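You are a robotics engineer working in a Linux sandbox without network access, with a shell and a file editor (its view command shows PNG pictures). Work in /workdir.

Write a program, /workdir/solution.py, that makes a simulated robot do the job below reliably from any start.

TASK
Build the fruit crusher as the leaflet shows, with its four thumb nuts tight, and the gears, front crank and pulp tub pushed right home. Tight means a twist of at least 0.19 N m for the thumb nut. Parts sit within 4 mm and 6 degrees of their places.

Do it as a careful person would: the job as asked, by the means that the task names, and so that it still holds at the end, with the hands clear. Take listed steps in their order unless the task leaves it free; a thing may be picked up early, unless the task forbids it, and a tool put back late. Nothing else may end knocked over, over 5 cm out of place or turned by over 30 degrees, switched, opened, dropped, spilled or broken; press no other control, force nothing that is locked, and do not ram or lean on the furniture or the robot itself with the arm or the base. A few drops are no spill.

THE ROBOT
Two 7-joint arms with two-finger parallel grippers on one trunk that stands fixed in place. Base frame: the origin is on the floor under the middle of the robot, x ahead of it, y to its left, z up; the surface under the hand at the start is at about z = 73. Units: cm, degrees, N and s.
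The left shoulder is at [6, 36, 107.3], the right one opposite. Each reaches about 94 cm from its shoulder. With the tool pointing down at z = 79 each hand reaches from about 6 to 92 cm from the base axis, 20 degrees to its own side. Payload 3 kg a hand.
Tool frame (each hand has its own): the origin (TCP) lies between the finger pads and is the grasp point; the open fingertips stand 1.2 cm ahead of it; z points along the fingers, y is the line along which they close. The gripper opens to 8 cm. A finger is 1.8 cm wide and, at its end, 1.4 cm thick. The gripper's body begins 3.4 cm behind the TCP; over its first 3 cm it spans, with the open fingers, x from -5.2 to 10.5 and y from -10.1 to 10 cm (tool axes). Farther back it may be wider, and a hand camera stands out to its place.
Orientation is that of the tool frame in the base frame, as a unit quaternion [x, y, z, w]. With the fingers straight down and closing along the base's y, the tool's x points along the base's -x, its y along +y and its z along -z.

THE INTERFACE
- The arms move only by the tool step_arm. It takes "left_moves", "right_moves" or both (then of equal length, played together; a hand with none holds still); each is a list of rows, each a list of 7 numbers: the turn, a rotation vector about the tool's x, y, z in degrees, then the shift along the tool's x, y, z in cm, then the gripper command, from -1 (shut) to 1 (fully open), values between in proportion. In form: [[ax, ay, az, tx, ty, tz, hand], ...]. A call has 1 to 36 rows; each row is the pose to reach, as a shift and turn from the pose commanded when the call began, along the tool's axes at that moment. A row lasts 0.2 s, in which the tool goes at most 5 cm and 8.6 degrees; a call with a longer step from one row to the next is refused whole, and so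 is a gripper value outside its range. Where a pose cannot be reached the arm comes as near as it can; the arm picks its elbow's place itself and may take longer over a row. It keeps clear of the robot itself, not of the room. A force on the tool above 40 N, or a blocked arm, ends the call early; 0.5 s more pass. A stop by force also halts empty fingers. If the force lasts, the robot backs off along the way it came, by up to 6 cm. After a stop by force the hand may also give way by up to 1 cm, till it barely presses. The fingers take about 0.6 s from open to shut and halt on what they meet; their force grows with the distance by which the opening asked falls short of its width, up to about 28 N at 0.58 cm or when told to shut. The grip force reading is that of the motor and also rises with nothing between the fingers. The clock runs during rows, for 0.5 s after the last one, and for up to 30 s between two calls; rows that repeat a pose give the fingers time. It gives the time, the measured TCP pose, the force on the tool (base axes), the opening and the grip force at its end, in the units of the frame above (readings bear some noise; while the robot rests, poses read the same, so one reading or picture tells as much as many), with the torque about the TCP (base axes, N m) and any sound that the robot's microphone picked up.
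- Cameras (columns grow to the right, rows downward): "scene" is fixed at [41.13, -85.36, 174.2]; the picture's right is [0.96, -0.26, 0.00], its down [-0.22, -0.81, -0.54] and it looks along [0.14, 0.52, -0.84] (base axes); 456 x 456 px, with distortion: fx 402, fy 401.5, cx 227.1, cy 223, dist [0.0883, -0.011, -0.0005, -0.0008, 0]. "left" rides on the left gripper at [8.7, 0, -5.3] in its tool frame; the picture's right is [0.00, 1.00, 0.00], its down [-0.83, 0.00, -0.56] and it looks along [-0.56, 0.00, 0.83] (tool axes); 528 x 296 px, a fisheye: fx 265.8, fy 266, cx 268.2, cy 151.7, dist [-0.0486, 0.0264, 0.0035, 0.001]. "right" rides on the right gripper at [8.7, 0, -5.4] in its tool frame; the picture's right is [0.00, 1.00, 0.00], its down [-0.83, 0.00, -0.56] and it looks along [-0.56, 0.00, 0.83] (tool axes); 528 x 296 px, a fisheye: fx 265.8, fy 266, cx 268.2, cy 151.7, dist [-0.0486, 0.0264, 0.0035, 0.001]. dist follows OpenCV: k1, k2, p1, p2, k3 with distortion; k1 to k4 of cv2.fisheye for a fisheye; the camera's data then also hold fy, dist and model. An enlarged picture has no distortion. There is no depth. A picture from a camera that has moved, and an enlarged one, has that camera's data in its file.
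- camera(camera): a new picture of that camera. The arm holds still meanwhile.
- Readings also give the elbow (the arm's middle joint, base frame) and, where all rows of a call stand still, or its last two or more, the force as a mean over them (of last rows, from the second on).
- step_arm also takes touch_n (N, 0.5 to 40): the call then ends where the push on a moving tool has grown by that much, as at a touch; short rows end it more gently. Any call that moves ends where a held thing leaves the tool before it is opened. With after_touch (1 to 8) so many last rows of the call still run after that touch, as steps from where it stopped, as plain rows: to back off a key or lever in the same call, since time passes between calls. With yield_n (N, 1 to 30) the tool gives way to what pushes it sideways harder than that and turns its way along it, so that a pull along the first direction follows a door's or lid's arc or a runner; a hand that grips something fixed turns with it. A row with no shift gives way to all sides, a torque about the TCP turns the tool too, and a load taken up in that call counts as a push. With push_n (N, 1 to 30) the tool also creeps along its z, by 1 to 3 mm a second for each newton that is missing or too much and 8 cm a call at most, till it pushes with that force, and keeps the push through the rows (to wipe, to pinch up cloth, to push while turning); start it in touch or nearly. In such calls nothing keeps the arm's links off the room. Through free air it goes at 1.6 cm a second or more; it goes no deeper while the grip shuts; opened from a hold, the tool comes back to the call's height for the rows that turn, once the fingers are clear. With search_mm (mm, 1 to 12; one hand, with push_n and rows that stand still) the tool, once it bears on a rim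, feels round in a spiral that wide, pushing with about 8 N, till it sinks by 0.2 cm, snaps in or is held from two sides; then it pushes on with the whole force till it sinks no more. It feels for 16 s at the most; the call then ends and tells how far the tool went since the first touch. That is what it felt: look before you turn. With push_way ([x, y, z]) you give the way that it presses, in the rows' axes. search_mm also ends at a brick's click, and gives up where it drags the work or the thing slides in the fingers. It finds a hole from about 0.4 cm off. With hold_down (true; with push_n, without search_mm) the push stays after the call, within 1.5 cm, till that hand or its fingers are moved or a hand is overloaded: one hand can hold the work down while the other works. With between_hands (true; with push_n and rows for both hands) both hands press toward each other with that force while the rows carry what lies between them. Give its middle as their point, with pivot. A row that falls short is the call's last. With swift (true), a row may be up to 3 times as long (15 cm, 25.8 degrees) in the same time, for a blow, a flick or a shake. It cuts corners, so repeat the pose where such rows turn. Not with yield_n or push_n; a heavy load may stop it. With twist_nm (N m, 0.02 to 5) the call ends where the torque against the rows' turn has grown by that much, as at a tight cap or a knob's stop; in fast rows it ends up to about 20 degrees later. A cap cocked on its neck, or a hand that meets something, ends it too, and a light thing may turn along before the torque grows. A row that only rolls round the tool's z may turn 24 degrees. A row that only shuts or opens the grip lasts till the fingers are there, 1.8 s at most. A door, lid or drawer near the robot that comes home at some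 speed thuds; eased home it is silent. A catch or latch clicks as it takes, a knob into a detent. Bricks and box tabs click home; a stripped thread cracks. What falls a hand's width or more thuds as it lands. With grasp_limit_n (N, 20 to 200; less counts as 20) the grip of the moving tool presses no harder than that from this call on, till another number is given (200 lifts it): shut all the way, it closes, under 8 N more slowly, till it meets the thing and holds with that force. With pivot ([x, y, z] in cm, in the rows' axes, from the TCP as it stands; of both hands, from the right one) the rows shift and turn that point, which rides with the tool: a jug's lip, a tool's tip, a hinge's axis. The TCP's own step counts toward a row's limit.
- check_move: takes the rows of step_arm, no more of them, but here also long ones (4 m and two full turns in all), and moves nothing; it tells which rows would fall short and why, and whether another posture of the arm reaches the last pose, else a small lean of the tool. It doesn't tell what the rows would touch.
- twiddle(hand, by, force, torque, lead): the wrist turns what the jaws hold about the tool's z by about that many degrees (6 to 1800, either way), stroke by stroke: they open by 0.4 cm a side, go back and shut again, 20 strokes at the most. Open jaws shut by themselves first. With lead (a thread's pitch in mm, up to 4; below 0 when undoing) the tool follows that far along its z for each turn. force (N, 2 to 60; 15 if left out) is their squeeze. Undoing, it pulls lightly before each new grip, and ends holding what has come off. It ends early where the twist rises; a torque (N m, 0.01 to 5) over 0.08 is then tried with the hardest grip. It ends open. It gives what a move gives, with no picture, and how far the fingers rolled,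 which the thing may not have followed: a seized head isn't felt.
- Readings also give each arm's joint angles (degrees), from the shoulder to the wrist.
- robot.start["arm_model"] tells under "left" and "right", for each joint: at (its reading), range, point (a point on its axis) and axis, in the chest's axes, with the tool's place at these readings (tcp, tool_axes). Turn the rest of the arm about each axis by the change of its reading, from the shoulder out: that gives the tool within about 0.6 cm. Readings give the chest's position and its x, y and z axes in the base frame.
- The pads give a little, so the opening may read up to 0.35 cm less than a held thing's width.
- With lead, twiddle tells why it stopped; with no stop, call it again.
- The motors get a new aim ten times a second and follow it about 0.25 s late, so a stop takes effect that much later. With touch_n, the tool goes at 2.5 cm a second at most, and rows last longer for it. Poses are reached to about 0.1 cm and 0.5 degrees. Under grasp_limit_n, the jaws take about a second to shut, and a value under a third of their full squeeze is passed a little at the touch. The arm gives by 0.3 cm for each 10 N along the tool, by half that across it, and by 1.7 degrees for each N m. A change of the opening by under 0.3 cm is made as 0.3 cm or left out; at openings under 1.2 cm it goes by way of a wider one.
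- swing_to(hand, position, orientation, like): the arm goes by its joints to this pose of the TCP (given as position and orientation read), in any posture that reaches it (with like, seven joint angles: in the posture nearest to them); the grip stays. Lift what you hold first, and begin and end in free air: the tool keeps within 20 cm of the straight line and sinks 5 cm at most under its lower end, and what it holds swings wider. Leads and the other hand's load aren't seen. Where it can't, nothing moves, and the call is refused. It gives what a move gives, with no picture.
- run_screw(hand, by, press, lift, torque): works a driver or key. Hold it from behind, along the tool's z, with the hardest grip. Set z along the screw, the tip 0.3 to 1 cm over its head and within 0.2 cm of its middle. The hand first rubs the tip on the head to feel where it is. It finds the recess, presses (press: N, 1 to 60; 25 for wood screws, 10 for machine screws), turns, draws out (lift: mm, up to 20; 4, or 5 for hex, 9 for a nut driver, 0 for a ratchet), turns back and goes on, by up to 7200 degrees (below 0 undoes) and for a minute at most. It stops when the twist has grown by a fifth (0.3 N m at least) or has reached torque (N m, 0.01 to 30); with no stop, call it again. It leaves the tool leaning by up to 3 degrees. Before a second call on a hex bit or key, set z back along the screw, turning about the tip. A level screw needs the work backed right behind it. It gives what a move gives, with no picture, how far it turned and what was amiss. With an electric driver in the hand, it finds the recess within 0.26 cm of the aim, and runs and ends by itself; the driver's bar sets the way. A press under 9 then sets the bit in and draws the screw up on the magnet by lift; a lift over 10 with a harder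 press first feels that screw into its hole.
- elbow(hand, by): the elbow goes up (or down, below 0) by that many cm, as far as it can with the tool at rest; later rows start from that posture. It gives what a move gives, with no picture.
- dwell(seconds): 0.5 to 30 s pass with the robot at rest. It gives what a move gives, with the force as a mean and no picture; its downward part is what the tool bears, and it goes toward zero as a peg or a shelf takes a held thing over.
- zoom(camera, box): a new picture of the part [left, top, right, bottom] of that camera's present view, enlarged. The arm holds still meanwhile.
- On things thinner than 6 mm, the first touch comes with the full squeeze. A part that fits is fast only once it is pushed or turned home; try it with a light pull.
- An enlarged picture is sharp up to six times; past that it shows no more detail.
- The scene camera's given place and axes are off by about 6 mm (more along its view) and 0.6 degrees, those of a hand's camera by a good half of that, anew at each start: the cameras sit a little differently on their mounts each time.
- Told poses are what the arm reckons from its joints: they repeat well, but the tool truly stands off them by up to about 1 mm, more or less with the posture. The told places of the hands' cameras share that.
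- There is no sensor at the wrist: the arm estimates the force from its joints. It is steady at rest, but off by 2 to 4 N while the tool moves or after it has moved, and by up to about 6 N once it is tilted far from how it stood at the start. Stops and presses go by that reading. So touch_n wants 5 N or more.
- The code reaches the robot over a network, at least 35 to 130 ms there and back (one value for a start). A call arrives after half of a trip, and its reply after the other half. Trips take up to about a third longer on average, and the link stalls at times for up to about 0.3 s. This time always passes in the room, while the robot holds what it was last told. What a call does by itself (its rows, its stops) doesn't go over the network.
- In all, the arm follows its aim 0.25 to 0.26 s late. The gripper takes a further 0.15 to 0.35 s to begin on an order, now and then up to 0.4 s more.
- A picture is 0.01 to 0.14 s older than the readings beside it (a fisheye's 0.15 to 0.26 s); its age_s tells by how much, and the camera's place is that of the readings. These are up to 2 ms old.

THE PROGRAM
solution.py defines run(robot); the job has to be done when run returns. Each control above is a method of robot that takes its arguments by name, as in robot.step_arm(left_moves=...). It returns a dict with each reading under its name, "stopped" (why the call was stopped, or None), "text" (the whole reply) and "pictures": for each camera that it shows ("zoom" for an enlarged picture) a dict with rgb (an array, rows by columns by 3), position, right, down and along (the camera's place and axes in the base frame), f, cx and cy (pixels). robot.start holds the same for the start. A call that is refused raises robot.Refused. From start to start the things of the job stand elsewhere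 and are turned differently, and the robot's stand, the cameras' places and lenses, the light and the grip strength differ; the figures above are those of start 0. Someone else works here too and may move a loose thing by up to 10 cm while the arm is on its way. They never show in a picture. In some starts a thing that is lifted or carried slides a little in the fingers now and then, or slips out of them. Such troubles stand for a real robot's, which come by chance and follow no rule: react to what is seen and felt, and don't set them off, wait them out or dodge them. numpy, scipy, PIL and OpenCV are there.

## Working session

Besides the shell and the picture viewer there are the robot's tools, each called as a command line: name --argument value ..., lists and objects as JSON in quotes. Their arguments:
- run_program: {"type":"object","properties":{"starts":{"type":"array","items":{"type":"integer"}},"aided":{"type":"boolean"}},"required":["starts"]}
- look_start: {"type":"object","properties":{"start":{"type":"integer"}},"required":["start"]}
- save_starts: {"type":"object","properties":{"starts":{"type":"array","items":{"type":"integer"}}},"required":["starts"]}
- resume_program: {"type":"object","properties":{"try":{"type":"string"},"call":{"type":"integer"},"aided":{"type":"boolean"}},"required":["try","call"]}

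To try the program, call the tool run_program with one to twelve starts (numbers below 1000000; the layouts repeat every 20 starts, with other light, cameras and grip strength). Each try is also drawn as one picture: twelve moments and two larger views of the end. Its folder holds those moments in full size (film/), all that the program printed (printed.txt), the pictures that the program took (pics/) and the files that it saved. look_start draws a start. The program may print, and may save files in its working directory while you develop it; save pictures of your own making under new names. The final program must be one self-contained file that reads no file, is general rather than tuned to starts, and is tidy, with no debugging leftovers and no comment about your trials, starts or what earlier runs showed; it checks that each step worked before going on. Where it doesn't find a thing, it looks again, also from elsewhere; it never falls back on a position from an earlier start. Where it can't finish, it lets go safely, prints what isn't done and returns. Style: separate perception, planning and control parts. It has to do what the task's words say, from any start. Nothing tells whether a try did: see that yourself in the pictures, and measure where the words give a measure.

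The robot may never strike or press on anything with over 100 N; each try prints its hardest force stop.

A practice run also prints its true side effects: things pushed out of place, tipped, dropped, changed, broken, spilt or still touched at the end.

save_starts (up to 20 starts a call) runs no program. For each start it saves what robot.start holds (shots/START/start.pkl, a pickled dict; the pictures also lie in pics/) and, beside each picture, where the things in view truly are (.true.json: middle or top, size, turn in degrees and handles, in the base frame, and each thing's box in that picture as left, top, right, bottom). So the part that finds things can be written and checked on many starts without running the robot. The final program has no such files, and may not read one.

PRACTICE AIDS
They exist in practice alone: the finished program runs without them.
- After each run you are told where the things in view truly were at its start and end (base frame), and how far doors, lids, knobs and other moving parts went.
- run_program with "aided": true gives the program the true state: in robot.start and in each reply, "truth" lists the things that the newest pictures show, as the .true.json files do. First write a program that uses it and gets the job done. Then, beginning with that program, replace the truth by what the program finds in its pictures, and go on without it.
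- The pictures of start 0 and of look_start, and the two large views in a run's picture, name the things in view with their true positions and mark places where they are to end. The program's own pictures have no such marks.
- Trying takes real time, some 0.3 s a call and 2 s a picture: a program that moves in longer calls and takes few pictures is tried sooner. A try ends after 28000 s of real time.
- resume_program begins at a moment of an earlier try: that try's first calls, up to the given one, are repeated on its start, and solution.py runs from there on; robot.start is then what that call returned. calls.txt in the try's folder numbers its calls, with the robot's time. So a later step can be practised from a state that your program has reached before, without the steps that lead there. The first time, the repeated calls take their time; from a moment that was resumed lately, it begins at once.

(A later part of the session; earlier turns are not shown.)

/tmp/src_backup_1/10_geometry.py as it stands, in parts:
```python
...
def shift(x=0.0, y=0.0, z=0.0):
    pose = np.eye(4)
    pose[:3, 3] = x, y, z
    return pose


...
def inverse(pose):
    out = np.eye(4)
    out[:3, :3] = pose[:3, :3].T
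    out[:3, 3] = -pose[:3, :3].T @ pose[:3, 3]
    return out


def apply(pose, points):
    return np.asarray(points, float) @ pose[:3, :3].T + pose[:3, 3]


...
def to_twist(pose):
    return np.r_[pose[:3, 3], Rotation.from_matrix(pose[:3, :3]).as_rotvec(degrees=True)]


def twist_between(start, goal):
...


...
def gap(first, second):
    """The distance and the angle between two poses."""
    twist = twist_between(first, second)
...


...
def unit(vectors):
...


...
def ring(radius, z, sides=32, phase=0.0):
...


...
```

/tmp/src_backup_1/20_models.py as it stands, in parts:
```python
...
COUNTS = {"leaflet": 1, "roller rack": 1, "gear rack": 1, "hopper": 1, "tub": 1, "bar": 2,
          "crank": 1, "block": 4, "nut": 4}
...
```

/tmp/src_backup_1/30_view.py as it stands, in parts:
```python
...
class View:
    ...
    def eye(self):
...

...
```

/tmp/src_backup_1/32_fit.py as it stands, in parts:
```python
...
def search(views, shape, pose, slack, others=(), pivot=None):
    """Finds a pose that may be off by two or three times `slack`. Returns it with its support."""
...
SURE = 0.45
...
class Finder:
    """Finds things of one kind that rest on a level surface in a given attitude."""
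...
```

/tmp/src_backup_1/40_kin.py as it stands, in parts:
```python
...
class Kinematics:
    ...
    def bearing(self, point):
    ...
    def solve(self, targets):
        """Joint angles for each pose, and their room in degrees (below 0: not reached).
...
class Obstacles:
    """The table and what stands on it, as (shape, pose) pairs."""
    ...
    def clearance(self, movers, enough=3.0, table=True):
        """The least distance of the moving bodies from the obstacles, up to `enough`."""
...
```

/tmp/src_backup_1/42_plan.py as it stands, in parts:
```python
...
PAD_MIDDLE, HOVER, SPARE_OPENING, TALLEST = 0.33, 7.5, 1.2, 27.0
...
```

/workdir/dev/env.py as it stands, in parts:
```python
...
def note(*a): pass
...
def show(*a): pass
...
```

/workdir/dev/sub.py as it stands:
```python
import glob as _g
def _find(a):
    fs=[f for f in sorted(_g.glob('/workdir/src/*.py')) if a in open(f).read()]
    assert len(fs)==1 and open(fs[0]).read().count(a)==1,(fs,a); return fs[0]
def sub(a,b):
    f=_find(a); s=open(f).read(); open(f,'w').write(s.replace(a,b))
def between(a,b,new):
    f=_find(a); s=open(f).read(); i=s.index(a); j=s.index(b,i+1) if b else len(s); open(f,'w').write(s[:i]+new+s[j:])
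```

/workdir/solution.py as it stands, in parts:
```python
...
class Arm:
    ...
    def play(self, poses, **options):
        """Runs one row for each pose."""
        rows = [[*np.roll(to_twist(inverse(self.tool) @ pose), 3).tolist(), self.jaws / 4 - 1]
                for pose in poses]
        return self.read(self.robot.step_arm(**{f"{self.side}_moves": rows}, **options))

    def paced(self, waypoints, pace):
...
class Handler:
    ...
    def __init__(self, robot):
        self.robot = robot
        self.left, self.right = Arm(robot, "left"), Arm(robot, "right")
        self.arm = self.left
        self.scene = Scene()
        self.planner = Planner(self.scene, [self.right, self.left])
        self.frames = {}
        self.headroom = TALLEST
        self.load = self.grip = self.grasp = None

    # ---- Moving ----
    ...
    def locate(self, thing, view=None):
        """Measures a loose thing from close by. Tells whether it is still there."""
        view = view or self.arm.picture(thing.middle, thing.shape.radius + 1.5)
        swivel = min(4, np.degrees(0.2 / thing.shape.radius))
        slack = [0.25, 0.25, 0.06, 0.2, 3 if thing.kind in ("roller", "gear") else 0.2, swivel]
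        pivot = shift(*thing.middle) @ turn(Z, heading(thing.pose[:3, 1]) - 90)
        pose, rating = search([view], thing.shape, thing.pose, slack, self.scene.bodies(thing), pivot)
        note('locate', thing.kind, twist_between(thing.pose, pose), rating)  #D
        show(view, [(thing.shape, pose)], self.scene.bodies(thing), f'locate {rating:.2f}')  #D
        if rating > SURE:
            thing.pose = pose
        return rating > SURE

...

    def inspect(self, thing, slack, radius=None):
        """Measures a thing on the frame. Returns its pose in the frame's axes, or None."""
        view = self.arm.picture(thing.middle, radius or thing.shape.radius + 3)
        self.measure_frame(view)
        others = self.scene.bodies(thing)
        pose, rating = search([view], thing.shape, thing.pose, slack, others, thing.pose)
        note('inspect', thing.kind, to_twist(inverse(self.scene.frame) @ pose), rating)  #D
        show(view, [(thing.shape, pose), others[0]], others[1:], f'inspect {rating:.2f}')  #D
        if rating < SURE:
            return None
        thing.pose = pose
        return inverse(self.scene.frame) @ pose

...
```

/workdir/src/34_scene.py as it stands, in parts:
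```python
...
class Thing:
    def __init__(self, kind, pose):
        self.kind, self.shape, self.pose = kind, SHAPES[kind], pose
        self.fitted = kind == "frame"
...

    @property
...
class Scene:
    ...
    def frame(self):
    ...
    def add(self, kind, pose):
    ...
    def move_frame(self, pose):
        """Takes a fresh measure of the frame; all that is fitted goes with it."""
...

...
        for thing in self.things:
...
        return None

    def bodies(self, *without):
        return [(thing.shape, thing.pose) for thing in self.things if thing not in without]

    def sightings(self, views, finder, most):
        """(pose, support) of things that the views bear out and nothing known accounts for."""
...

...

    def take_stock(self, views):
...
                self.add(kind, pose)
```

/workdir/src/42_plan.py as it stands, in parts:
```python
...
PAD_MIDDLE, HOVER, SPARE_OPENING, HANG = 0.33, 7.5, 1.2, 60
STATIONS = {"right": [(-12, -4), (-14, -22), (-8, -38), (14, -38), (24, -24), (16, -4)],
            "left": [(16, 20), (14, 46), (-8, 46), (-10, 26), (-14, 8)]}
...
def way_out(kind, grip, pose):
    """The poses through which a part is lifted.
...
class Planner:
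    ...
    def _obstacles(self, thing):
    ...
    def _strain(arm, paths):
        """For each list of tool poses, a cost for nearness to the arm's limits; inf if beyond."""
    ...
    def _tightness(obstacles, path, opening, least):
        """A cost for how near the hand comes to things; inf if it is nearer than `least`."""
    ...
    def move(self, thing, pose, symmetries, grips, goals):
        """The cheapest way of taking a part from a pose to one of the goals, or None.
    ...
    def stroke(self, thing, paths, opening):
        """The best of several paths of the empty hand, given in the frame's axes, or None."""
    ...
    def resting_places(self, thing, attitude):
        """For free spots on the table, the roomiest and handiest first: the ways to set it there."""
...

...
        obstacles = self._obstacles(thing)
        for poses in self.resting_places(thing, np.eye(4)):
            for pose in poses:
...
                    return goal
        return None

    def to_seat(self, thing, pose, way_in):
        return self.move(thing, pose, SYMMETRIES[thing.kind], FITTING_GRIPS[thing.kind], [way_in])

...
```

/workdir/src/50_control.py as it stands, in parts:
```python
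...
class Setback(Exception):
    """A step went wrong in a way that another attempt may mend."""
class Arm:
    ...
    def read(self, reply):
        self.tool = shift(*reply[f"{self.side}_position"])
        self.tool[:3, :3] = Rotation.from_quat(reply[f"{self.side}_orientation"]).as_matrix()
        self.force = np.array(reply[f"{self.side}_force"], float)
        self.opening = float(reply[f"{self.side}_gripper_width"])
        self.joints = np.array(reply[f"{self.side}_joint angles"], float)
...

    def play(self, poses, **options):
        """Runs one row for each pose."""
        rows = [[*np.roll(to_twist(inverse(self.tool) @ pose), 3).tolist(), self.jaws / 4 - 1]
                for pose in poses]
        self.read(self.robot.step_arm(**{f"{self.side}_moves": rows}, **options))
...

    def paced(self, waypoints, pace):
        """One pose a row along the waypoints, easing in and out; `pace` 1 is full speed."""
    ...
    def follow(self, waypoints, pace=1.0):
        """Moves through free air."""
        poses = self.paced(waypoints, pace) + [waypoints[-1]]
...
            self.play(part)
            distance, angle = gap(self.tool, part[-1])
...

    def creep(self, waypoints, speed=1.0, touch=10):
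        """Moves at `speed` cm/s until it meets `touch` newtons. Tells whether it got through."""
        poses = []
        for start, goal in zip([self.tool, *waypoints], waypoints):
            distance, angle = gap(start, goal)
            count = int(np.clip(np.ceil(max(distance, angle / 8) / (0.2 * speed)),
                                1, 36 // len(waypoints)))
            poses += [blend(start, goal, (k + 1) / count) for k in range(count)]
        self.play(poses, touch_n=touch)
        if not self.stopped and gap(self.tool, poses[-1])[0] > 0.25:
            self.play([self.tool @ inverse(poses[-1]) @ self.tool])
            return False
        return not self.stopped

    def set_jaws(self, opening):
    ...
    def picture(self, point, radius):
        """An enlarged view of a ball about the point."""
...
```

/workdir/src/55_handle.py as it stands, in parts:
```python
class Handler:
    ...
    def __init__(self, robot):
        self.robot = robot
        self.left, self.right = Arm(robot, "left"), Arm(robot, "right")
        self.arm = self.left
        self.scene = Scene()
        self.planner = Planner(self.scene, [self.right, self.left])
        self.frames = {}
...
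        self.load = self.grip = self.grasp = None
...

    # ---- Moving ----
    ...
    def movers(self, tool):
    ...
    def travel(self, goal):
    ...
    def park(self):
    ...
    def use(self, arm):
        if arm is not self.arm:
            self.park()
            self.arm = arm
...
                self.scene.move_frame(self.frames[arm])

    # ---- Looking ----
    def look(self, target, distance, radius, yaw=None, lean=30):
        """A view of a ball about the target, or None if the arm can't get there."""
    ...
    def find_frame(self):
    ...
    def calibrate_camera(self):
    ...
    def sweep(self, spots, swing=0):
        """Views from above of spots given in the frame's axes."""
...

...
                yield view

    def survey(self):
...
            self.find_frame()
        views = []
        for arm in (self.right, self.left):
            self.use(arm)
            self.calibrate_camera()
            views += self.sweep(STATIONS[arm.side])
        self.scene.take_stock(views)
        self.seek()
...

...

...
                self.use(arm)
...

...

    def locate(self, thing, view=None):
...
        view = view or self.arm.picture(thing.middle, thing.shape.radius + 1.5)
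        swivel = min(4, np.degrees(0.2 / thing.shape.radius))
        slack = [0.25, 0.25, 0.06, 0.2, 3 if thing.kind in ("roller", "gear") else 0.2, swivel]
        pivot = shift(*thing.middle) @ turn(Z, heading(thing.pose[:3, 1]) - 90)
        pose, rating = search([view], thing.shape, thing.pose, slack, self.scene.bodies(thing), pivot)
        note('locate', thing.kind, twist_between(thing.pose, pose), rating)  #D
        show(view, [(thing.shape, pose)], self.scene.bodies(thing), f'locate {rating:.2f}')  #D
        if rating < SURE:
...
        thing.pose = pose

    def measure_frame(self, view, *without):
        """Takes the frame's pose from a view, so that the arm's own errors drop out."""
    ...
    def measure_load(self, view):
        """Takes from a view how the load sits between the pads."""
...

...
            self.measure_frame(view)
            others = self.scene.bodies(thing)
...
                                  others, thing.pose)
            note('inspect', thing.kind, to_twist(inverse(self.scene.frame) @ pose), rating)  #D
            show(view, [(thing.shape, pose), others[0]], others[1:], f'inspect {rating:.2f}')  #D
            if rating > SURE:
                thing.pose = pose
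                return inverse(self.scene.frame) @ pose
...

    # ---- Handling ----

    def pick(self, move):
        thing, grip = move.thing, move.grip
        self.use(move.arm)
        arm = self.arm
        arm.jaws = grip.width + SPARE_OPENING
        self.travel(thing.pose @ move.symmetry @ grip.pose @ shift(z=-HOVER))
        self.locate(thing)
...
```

```bash
cd /workdir && python3 - <<'EOF'
exec(open('/workdir/dev/sub.py').read())
sub('''        return self.read(self.robot.step_arm(**{f"{self.side}_moves": rows}, **options))
''','''        self.read(self.robot.step_arm(**{f"{self.side}_moves": rows}, **options))
        if "left the tool" in self.stopped:
            raise Setback("the part slipped out of the fingers")
''')
sub('''        self.stopped = reply["stopped"]
        return reply
''','''        self.stopped = reply["stopped"] or ""
''')
between('''        poses = self.paced(waypoints, pace) + [waypoints[-1]]''','''    def creep(''','''        poses = self.paced(waypoints, pace) + [waypoints[-1]]
        parts = np.array_split(poses, -(-len(poses) // self.ROWS_PER_CALL))
        for part in parts:
            self.play(part)
            distance, angle = gap(self.tool, part[-1])
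            if self.stopped or max(distance, angle / 4) > (0.5 if part is parts[-1] else 3):
                raise Setback(f"the {self.side} arm fell short {self.stopped}")

''')
sub('''        self.headroom = TALLEST
        self.load = self.grip = self.grasp = None
''','''        self.headroom = 27
        self.load = self.grip = self.grasp = None
        self.last_seen = []
''')
sub('''            self.park()
            self.arm = arm
''','''            self.park()
            self.arm = arm
            if arm in self.frames:
                self.scene.move_frame(self.frames[arm])
''')
between('''    def survey(self):''','''    def locate(''','''    def views_of(self, target, radius):
        """A view from where the hand is and then, as more are wanted, from other sides."""
        yield self.arm.picture(target, radius)
        for swing in (50, -50):
            yaw = self.arm.kinematics.bearing(target) + swing
            if view := self.look(target, max(24, 2.5 * radius), radius, yaw, 20):
                yield view

    def survey(self):
        if not self.scene.things:
            self.find_frame()
        views = []
        for arm in (self.right, self.left):
            self.use(arm)
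            self.calibrate_camera()
            views += self.sweep(STATIONS[arm.side])
        self.scene.take_stock(views)
        self.seek()
        self.headroom = 6.5

    def lose(self, thing):
        self.scene.things.remove(thing)
        self.last_seen.append(thing.middle)

    def search_views(self):
        """Batches of views: round the places where things were lost, then of the whole table."""
        while self.last_seen:
            place = self.last_seen.pop()
            if np.linalg.norm((place - self.arm.kinematics.shoulder)[:2]) > 80:
                self.use(self.left if self.arm is self.right else self.right)
            for swing in (0, 60, -60):
                self.arm.jaws = 8
                yield self.sweep([apply(inverse(self.scene.frame), place)[:2]], swing)
        for swing in (0, 50):
            for arm in sorted(self.frames, key=lambda arm: arm is not self.arm):
                self.use(arm)
                arm.jaws = 8
                yield self.sweep(STATIONS[arm.side], swing)

    def seek(self):
        """Looks for the parts that the scene lacks."""
        batches = self.search_views()
        while missing := self.scene.missing():
            views = next(batches, None)
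            if views is None:
                raise Setback(f"no {' and no '.join(missing)} can be found")
            self.scene.take_stock(views)

''')
sub('''        """Measures a loose thing from close by. Tells whether it is still there."""
        view = view or self.arm.picture(thing.middle, thing.shape.radius + 1.5)''','''        """Measures a loose thing from close by."""
        view = view or self.arm.picture(thing.middle, thing.shape.radius + 1.5)''')
sub('''        if rating > SURE:
            thing.pose = pose
        return rating > SURE
''','''        if rating < SURE:
            self.lose(thing)
            raise Setback(f"the {thing.kind} is not where it was")
        thing.pose = pose
''')
between('''    def take_stock(self, views):''',None,'''    def missing(self):
        """How many things of each kind are yet to be found."""
        return collections.Counter(COUNTS) - collections.Counter(thing.kind for thing in self.things)

    def take_stock(self, views):
        """Adds the missing things that the views show."""
        for kind, wanted in self.missing().items():
            for pose, _ in self.sightings(views, Finder(kind), wanted):
                self.add(kind, pose)
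''')
between('''    def inspect(self, thing, slack, radius=None):''','''    # ---- Handling ----''','''    def inspect(self, thing, slack):
        """Measures a thing on the frame. Returns its place in the frame's axes."""
        for widening, view in enumerate(self.views_of(thing.middle, thing.shape.radius + 3), 1):
            self.measure_frame(view)
            others = self.scene.bodies(thing)
            pose, rating = search([view], thing.shape, thing.pose, np.multiply(slack, widening),
                                  others, thing.pose)
            note('inspect', thing.kind, to_twist(inverse(self.scene.frame) @ pose), rating)  #D
            show(view, [(thing.shape, pose), others[0]], others[1:], f'inspect {rating:.2f}')  #D
            if rating > SURE:
                thing.pose = pose
                return inverse(self.scene.frame) @ pose
        self.lose(thing)
        raise Setback(f"the {thing.kind} is not on the frame")

''')
EOF
```

```text
(no output)
```

```bash
cd /workdir && python3 - <<'EOF'
exec(open('/workdir/dev/sub.py').read())
between('''    # ---- Handling ----''',None,'''    # ---- Handling ----

    def pick(self, move):
        thing, grip = move.thing, move.grip
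        self.use(move.arm)
        arm = self.arm
        arm.jaws = grip.width + SPARE_OPENING
        self.travel(thing.pose @ move.symmetry @ grip.pose @ shift(z=-HOVER))
        self.locate(thing)
        tool = thing.pose @ move.symmetry @ grip.pose
        arm.follow([tool @ shift(z=-4)], 0.5)
        if not arm.creep([tool], 2.0) and gap(arm.tool, tool)[0] > 0.15:
            raise Setback(f"something is in the way of the {thing.kind}")
        arm.set_jaws(0)
        if not -0.5 < arm.opening - grip.width < 0.3:
            arm.set_jaws(max(arm.opening, grip.width) + 0.8)
            raise Setback(f"the jaws missed the {thing.kind}")
        self.load, self.grip, self.grasp = thing, grip, inverse(grip.pose)
        lift = way_out(thing.kind, grip, arm.tool @ self.grasp)
        arm.follow([pose @ grip.pose for pose in lift], 0.25)
        between = (apply(arm.tool @ self.grasp, thing.shape.middle) + arm.tool[:3, 3]) / 2
        self.measure_load(arm.picture(between, thing.shape.radius + 1))

    def let_go(self, spare=0.8):
        """Opens the jaws and draws the hand back. Returns what it held."""
        thing, self.load = self.load, None
        thing.pose = self.arm.tool @ self.grasp
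        self.arm.set_jaws(self.grip.width + spare)
        self.withdraw()
        return thing

    def withdraw(self):
        """Draws the empty hand back along its fingers, as far as there is room."""
        arm = self.arm
        obstacles = Obstacles(self.scene.level, self.scene.bodies())
        poses = [arm.tool @ shift(z=-back) for back in (HOVER, 6, 4.5, 3)]
        roomy = [pose for pose, room in zip(poses, arm.kinematics.solve(poses)[1])
                 if room > 0 and obstacles.clearance(self.movers(pose)[2:], 0.3) >= 0.3]
        arm.follow(roomy[:1] or poses[-1:], 0.3)

    def set_down(self, goal):
        """Lowers the load onto the table through these poses."""
        tools = [pose @ inverse(self.grasp) for pose in goal]
        self.travel(tools[0])
        self.arm.creep(tools[1:], 2.0)
        if (self.arm.tool - tools[-1])[2, 3] > 0.6:
            raise Setback(f"there is no room to set the {self.load.kind} down")
        thing = self.let_go()
        thing.pose = goal[-1]
        self.locate(thing)

    def carrying_to(self, place):
        """The tool pose that has the load at a place given in the frame's axes."""
        return self.scene.frame @ place @ inverse(self.grasp)

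    def line_up(self, place, focus, radius):
        """Brings the load to a place on the frame by looking at both in one view."""
        if gap(self.arm.tool, self.carrying_to(place))[0] > 1:
            self.scene.move_frame(self.frames[self.arm])
            self.travel(self.carrying_to(shift(z=1.5) @ place))
        for _ in range(5):
            view = self.arm.picture(apply(self.scene.frame, focus), radius)
            self.measure_load(view)
            self.measure_frame(view)
            show(view, [(self.load.shape, self.load.pose), self.scene.bodies()[0]], self.scene.bodies(self.load)[1:], 'line up')  #D
            goal = self.carrying_to(place)
            distance, angle = gap(self.arm.tool, goal)
            note('line up', twist_between(self.arm.tool, goal))  #D
            if distance < 0.25 and angle < 1.5:
                return
            self.arm.creep([goal], 2.0)
        raise Setback(f"the {self.load.kind} can't be lined up")

    def slide(self, *places, speed=0.8, touch=9):
        """Eases the load through places on the frame. Returns how far off the last one it ends."""
        self.arm.creep([self.carrying_to(place) for place in places], speed, touch)
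        note('slide', to_twist(inverse(self.scene.frame @ places[-1]) @ self.arm.tool @ self.grasp), self.arm.stopped)  #D
        return (inverse(self.scene.frame) @ self.arm.tool @ self.grasp - places[-1])[:3, 3]

    def ease_in(self, entry, way, run_up, depth, focus, radius):
        """Slides the load `depth` past the place where it begins to engage, feeling round a snag."""
        def along(distance, aside=np.zeros(3)):
            return shift(*distance * way + aside) @ entry

        across = np.eye(3)[way == 0]
        for reach in (0, 0.12, 0.22):
            self.line_up(along(-run_up), focus, radius)
            for aside in ring(reach, 0, 6 if reach else 1, 150 * reach)[:, :2] @ across:
                self.slide(along(-0.3, aside), speed=1.2)
                if self.slide(along(0.55, aside), speed=0.5) @ way > -0.25:
                    if self.slide(along(depth, aside / 2), speed=1.2) @ way > -0.35:
                        return
                self.slide(along(-0.3, aside), speed=1.5, touch=25)
            self.slide(along(-run_up), speed=1.5, touch=25)
        raise Setback(f"the {self.load.kind} won't go in")

    def begin(self, stroke):
        """Brings the empty hand down to the start of a stroke. Returns the stroke's other poses."""
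        if stroke is None:
            raise Setback("the hand can't get at the part")
        self.use(stroke.arm)
        self.arm.jaws = stroke.opening
        above, *poses = (self.scene.frame @ pose for pose in stroke.path)
        self.travel(above)
        if not self.arm.creep(poses[:1], 2.5) and gap(self.arm.tool, poses[0])[0] > 0.15:
            raise Setback("something is in the way of the fingers")
        return poses

    def shove(self, stroke, force=0):
        """Pushes along a stroke; with a force, on past its end until that force is met."""
        arm = self.arm
        start, end = self.begin(stroke)
        way = unit((end - start)[:3, 3])
        if force:
            arm.creep([shift(*-0.3 * way) @ end], 1.5, 8)
            met = not arm.creep([shift(*1.8 * way) @ end], 0.45, force)
        else:
            met = not arm.creep([end], 1.5, 15)
        note('shoved', (end - arm.tool)[:3, 3] @ way, arm.force, met)  #D
        arm.play([shift(*-back * way) @ arm.tool for back in (0.4, 0.8)])
        self.withdraw()
        return met

    def recover(self):
        """Gets the hand empty and clear after a setback."""
        arm, load = self.arm, self.load
        arm.read(self.robot.dwell(seconds=1))
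        if load and arm.opening < max(0.05, self.grip.width - 0.9):
            load.pose, self.load = arm.tool @ self.grasp, None
            self.lose(load)
        if self.obstacles().clearance(self.movers(arm.tool)) < 2:
            arm.creep([shift(z=4) @ arm.tool], 2.5, 25)
        if self.load:
            goal = self.planner.put_away(load, arm, self.grip._replace(pose=inverse(self.grasp)))
            if goal is None:
                raise Setback(f"there is nowhere to put the {load.kind}")
            self.set_down(goal)
''')
sub('''    def to_seat(self, thing, pose, way_in):''','''    def put_away(self, thing, arm, grip):
        """The poses through which an arm can set down the part that it holds, or None."""
        obstacles = self._obstacles(thing)
        for poses in self.resting_places(thing, np.eye(4)):
            for pose in poses:
                goal = [*way_out(thing.kind, grip, pose)[::-1], pose]
                path = [step @ grip.pose for step in goal]
                if np.isfinite(self._strain(arm, [path])[0]) and np.isfinite(
                        self._tightness(obstacles, [shift(z=0.5) @ tool for tool in path],
                                        grip.width + 0.8, 0.3)):
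                    return goal
        return None

    def to_seat(self, thing, pose, way_in):''')
sub('''    def bodies(self, *without):''','''    def fitted_at(self, kind, place):
        """The fitted part of a kind that lies nearest a place on the frame, if any is near."""
        for thing in self.things:
            near = gap(thing.pose, self.frame @ place)[0] < 3.5 or COUNTS.get(kind) == 1
            if thing.kind == kind and thing.fitted and near:
                return thing
        return None

    def bodies(self, *without):''')
sub('''        self.fitted = kind == "frame"
''','''        self.fitted = kind == "frame"
        self.bore_known = False
''')
EOF
```

```text
(no output)
```

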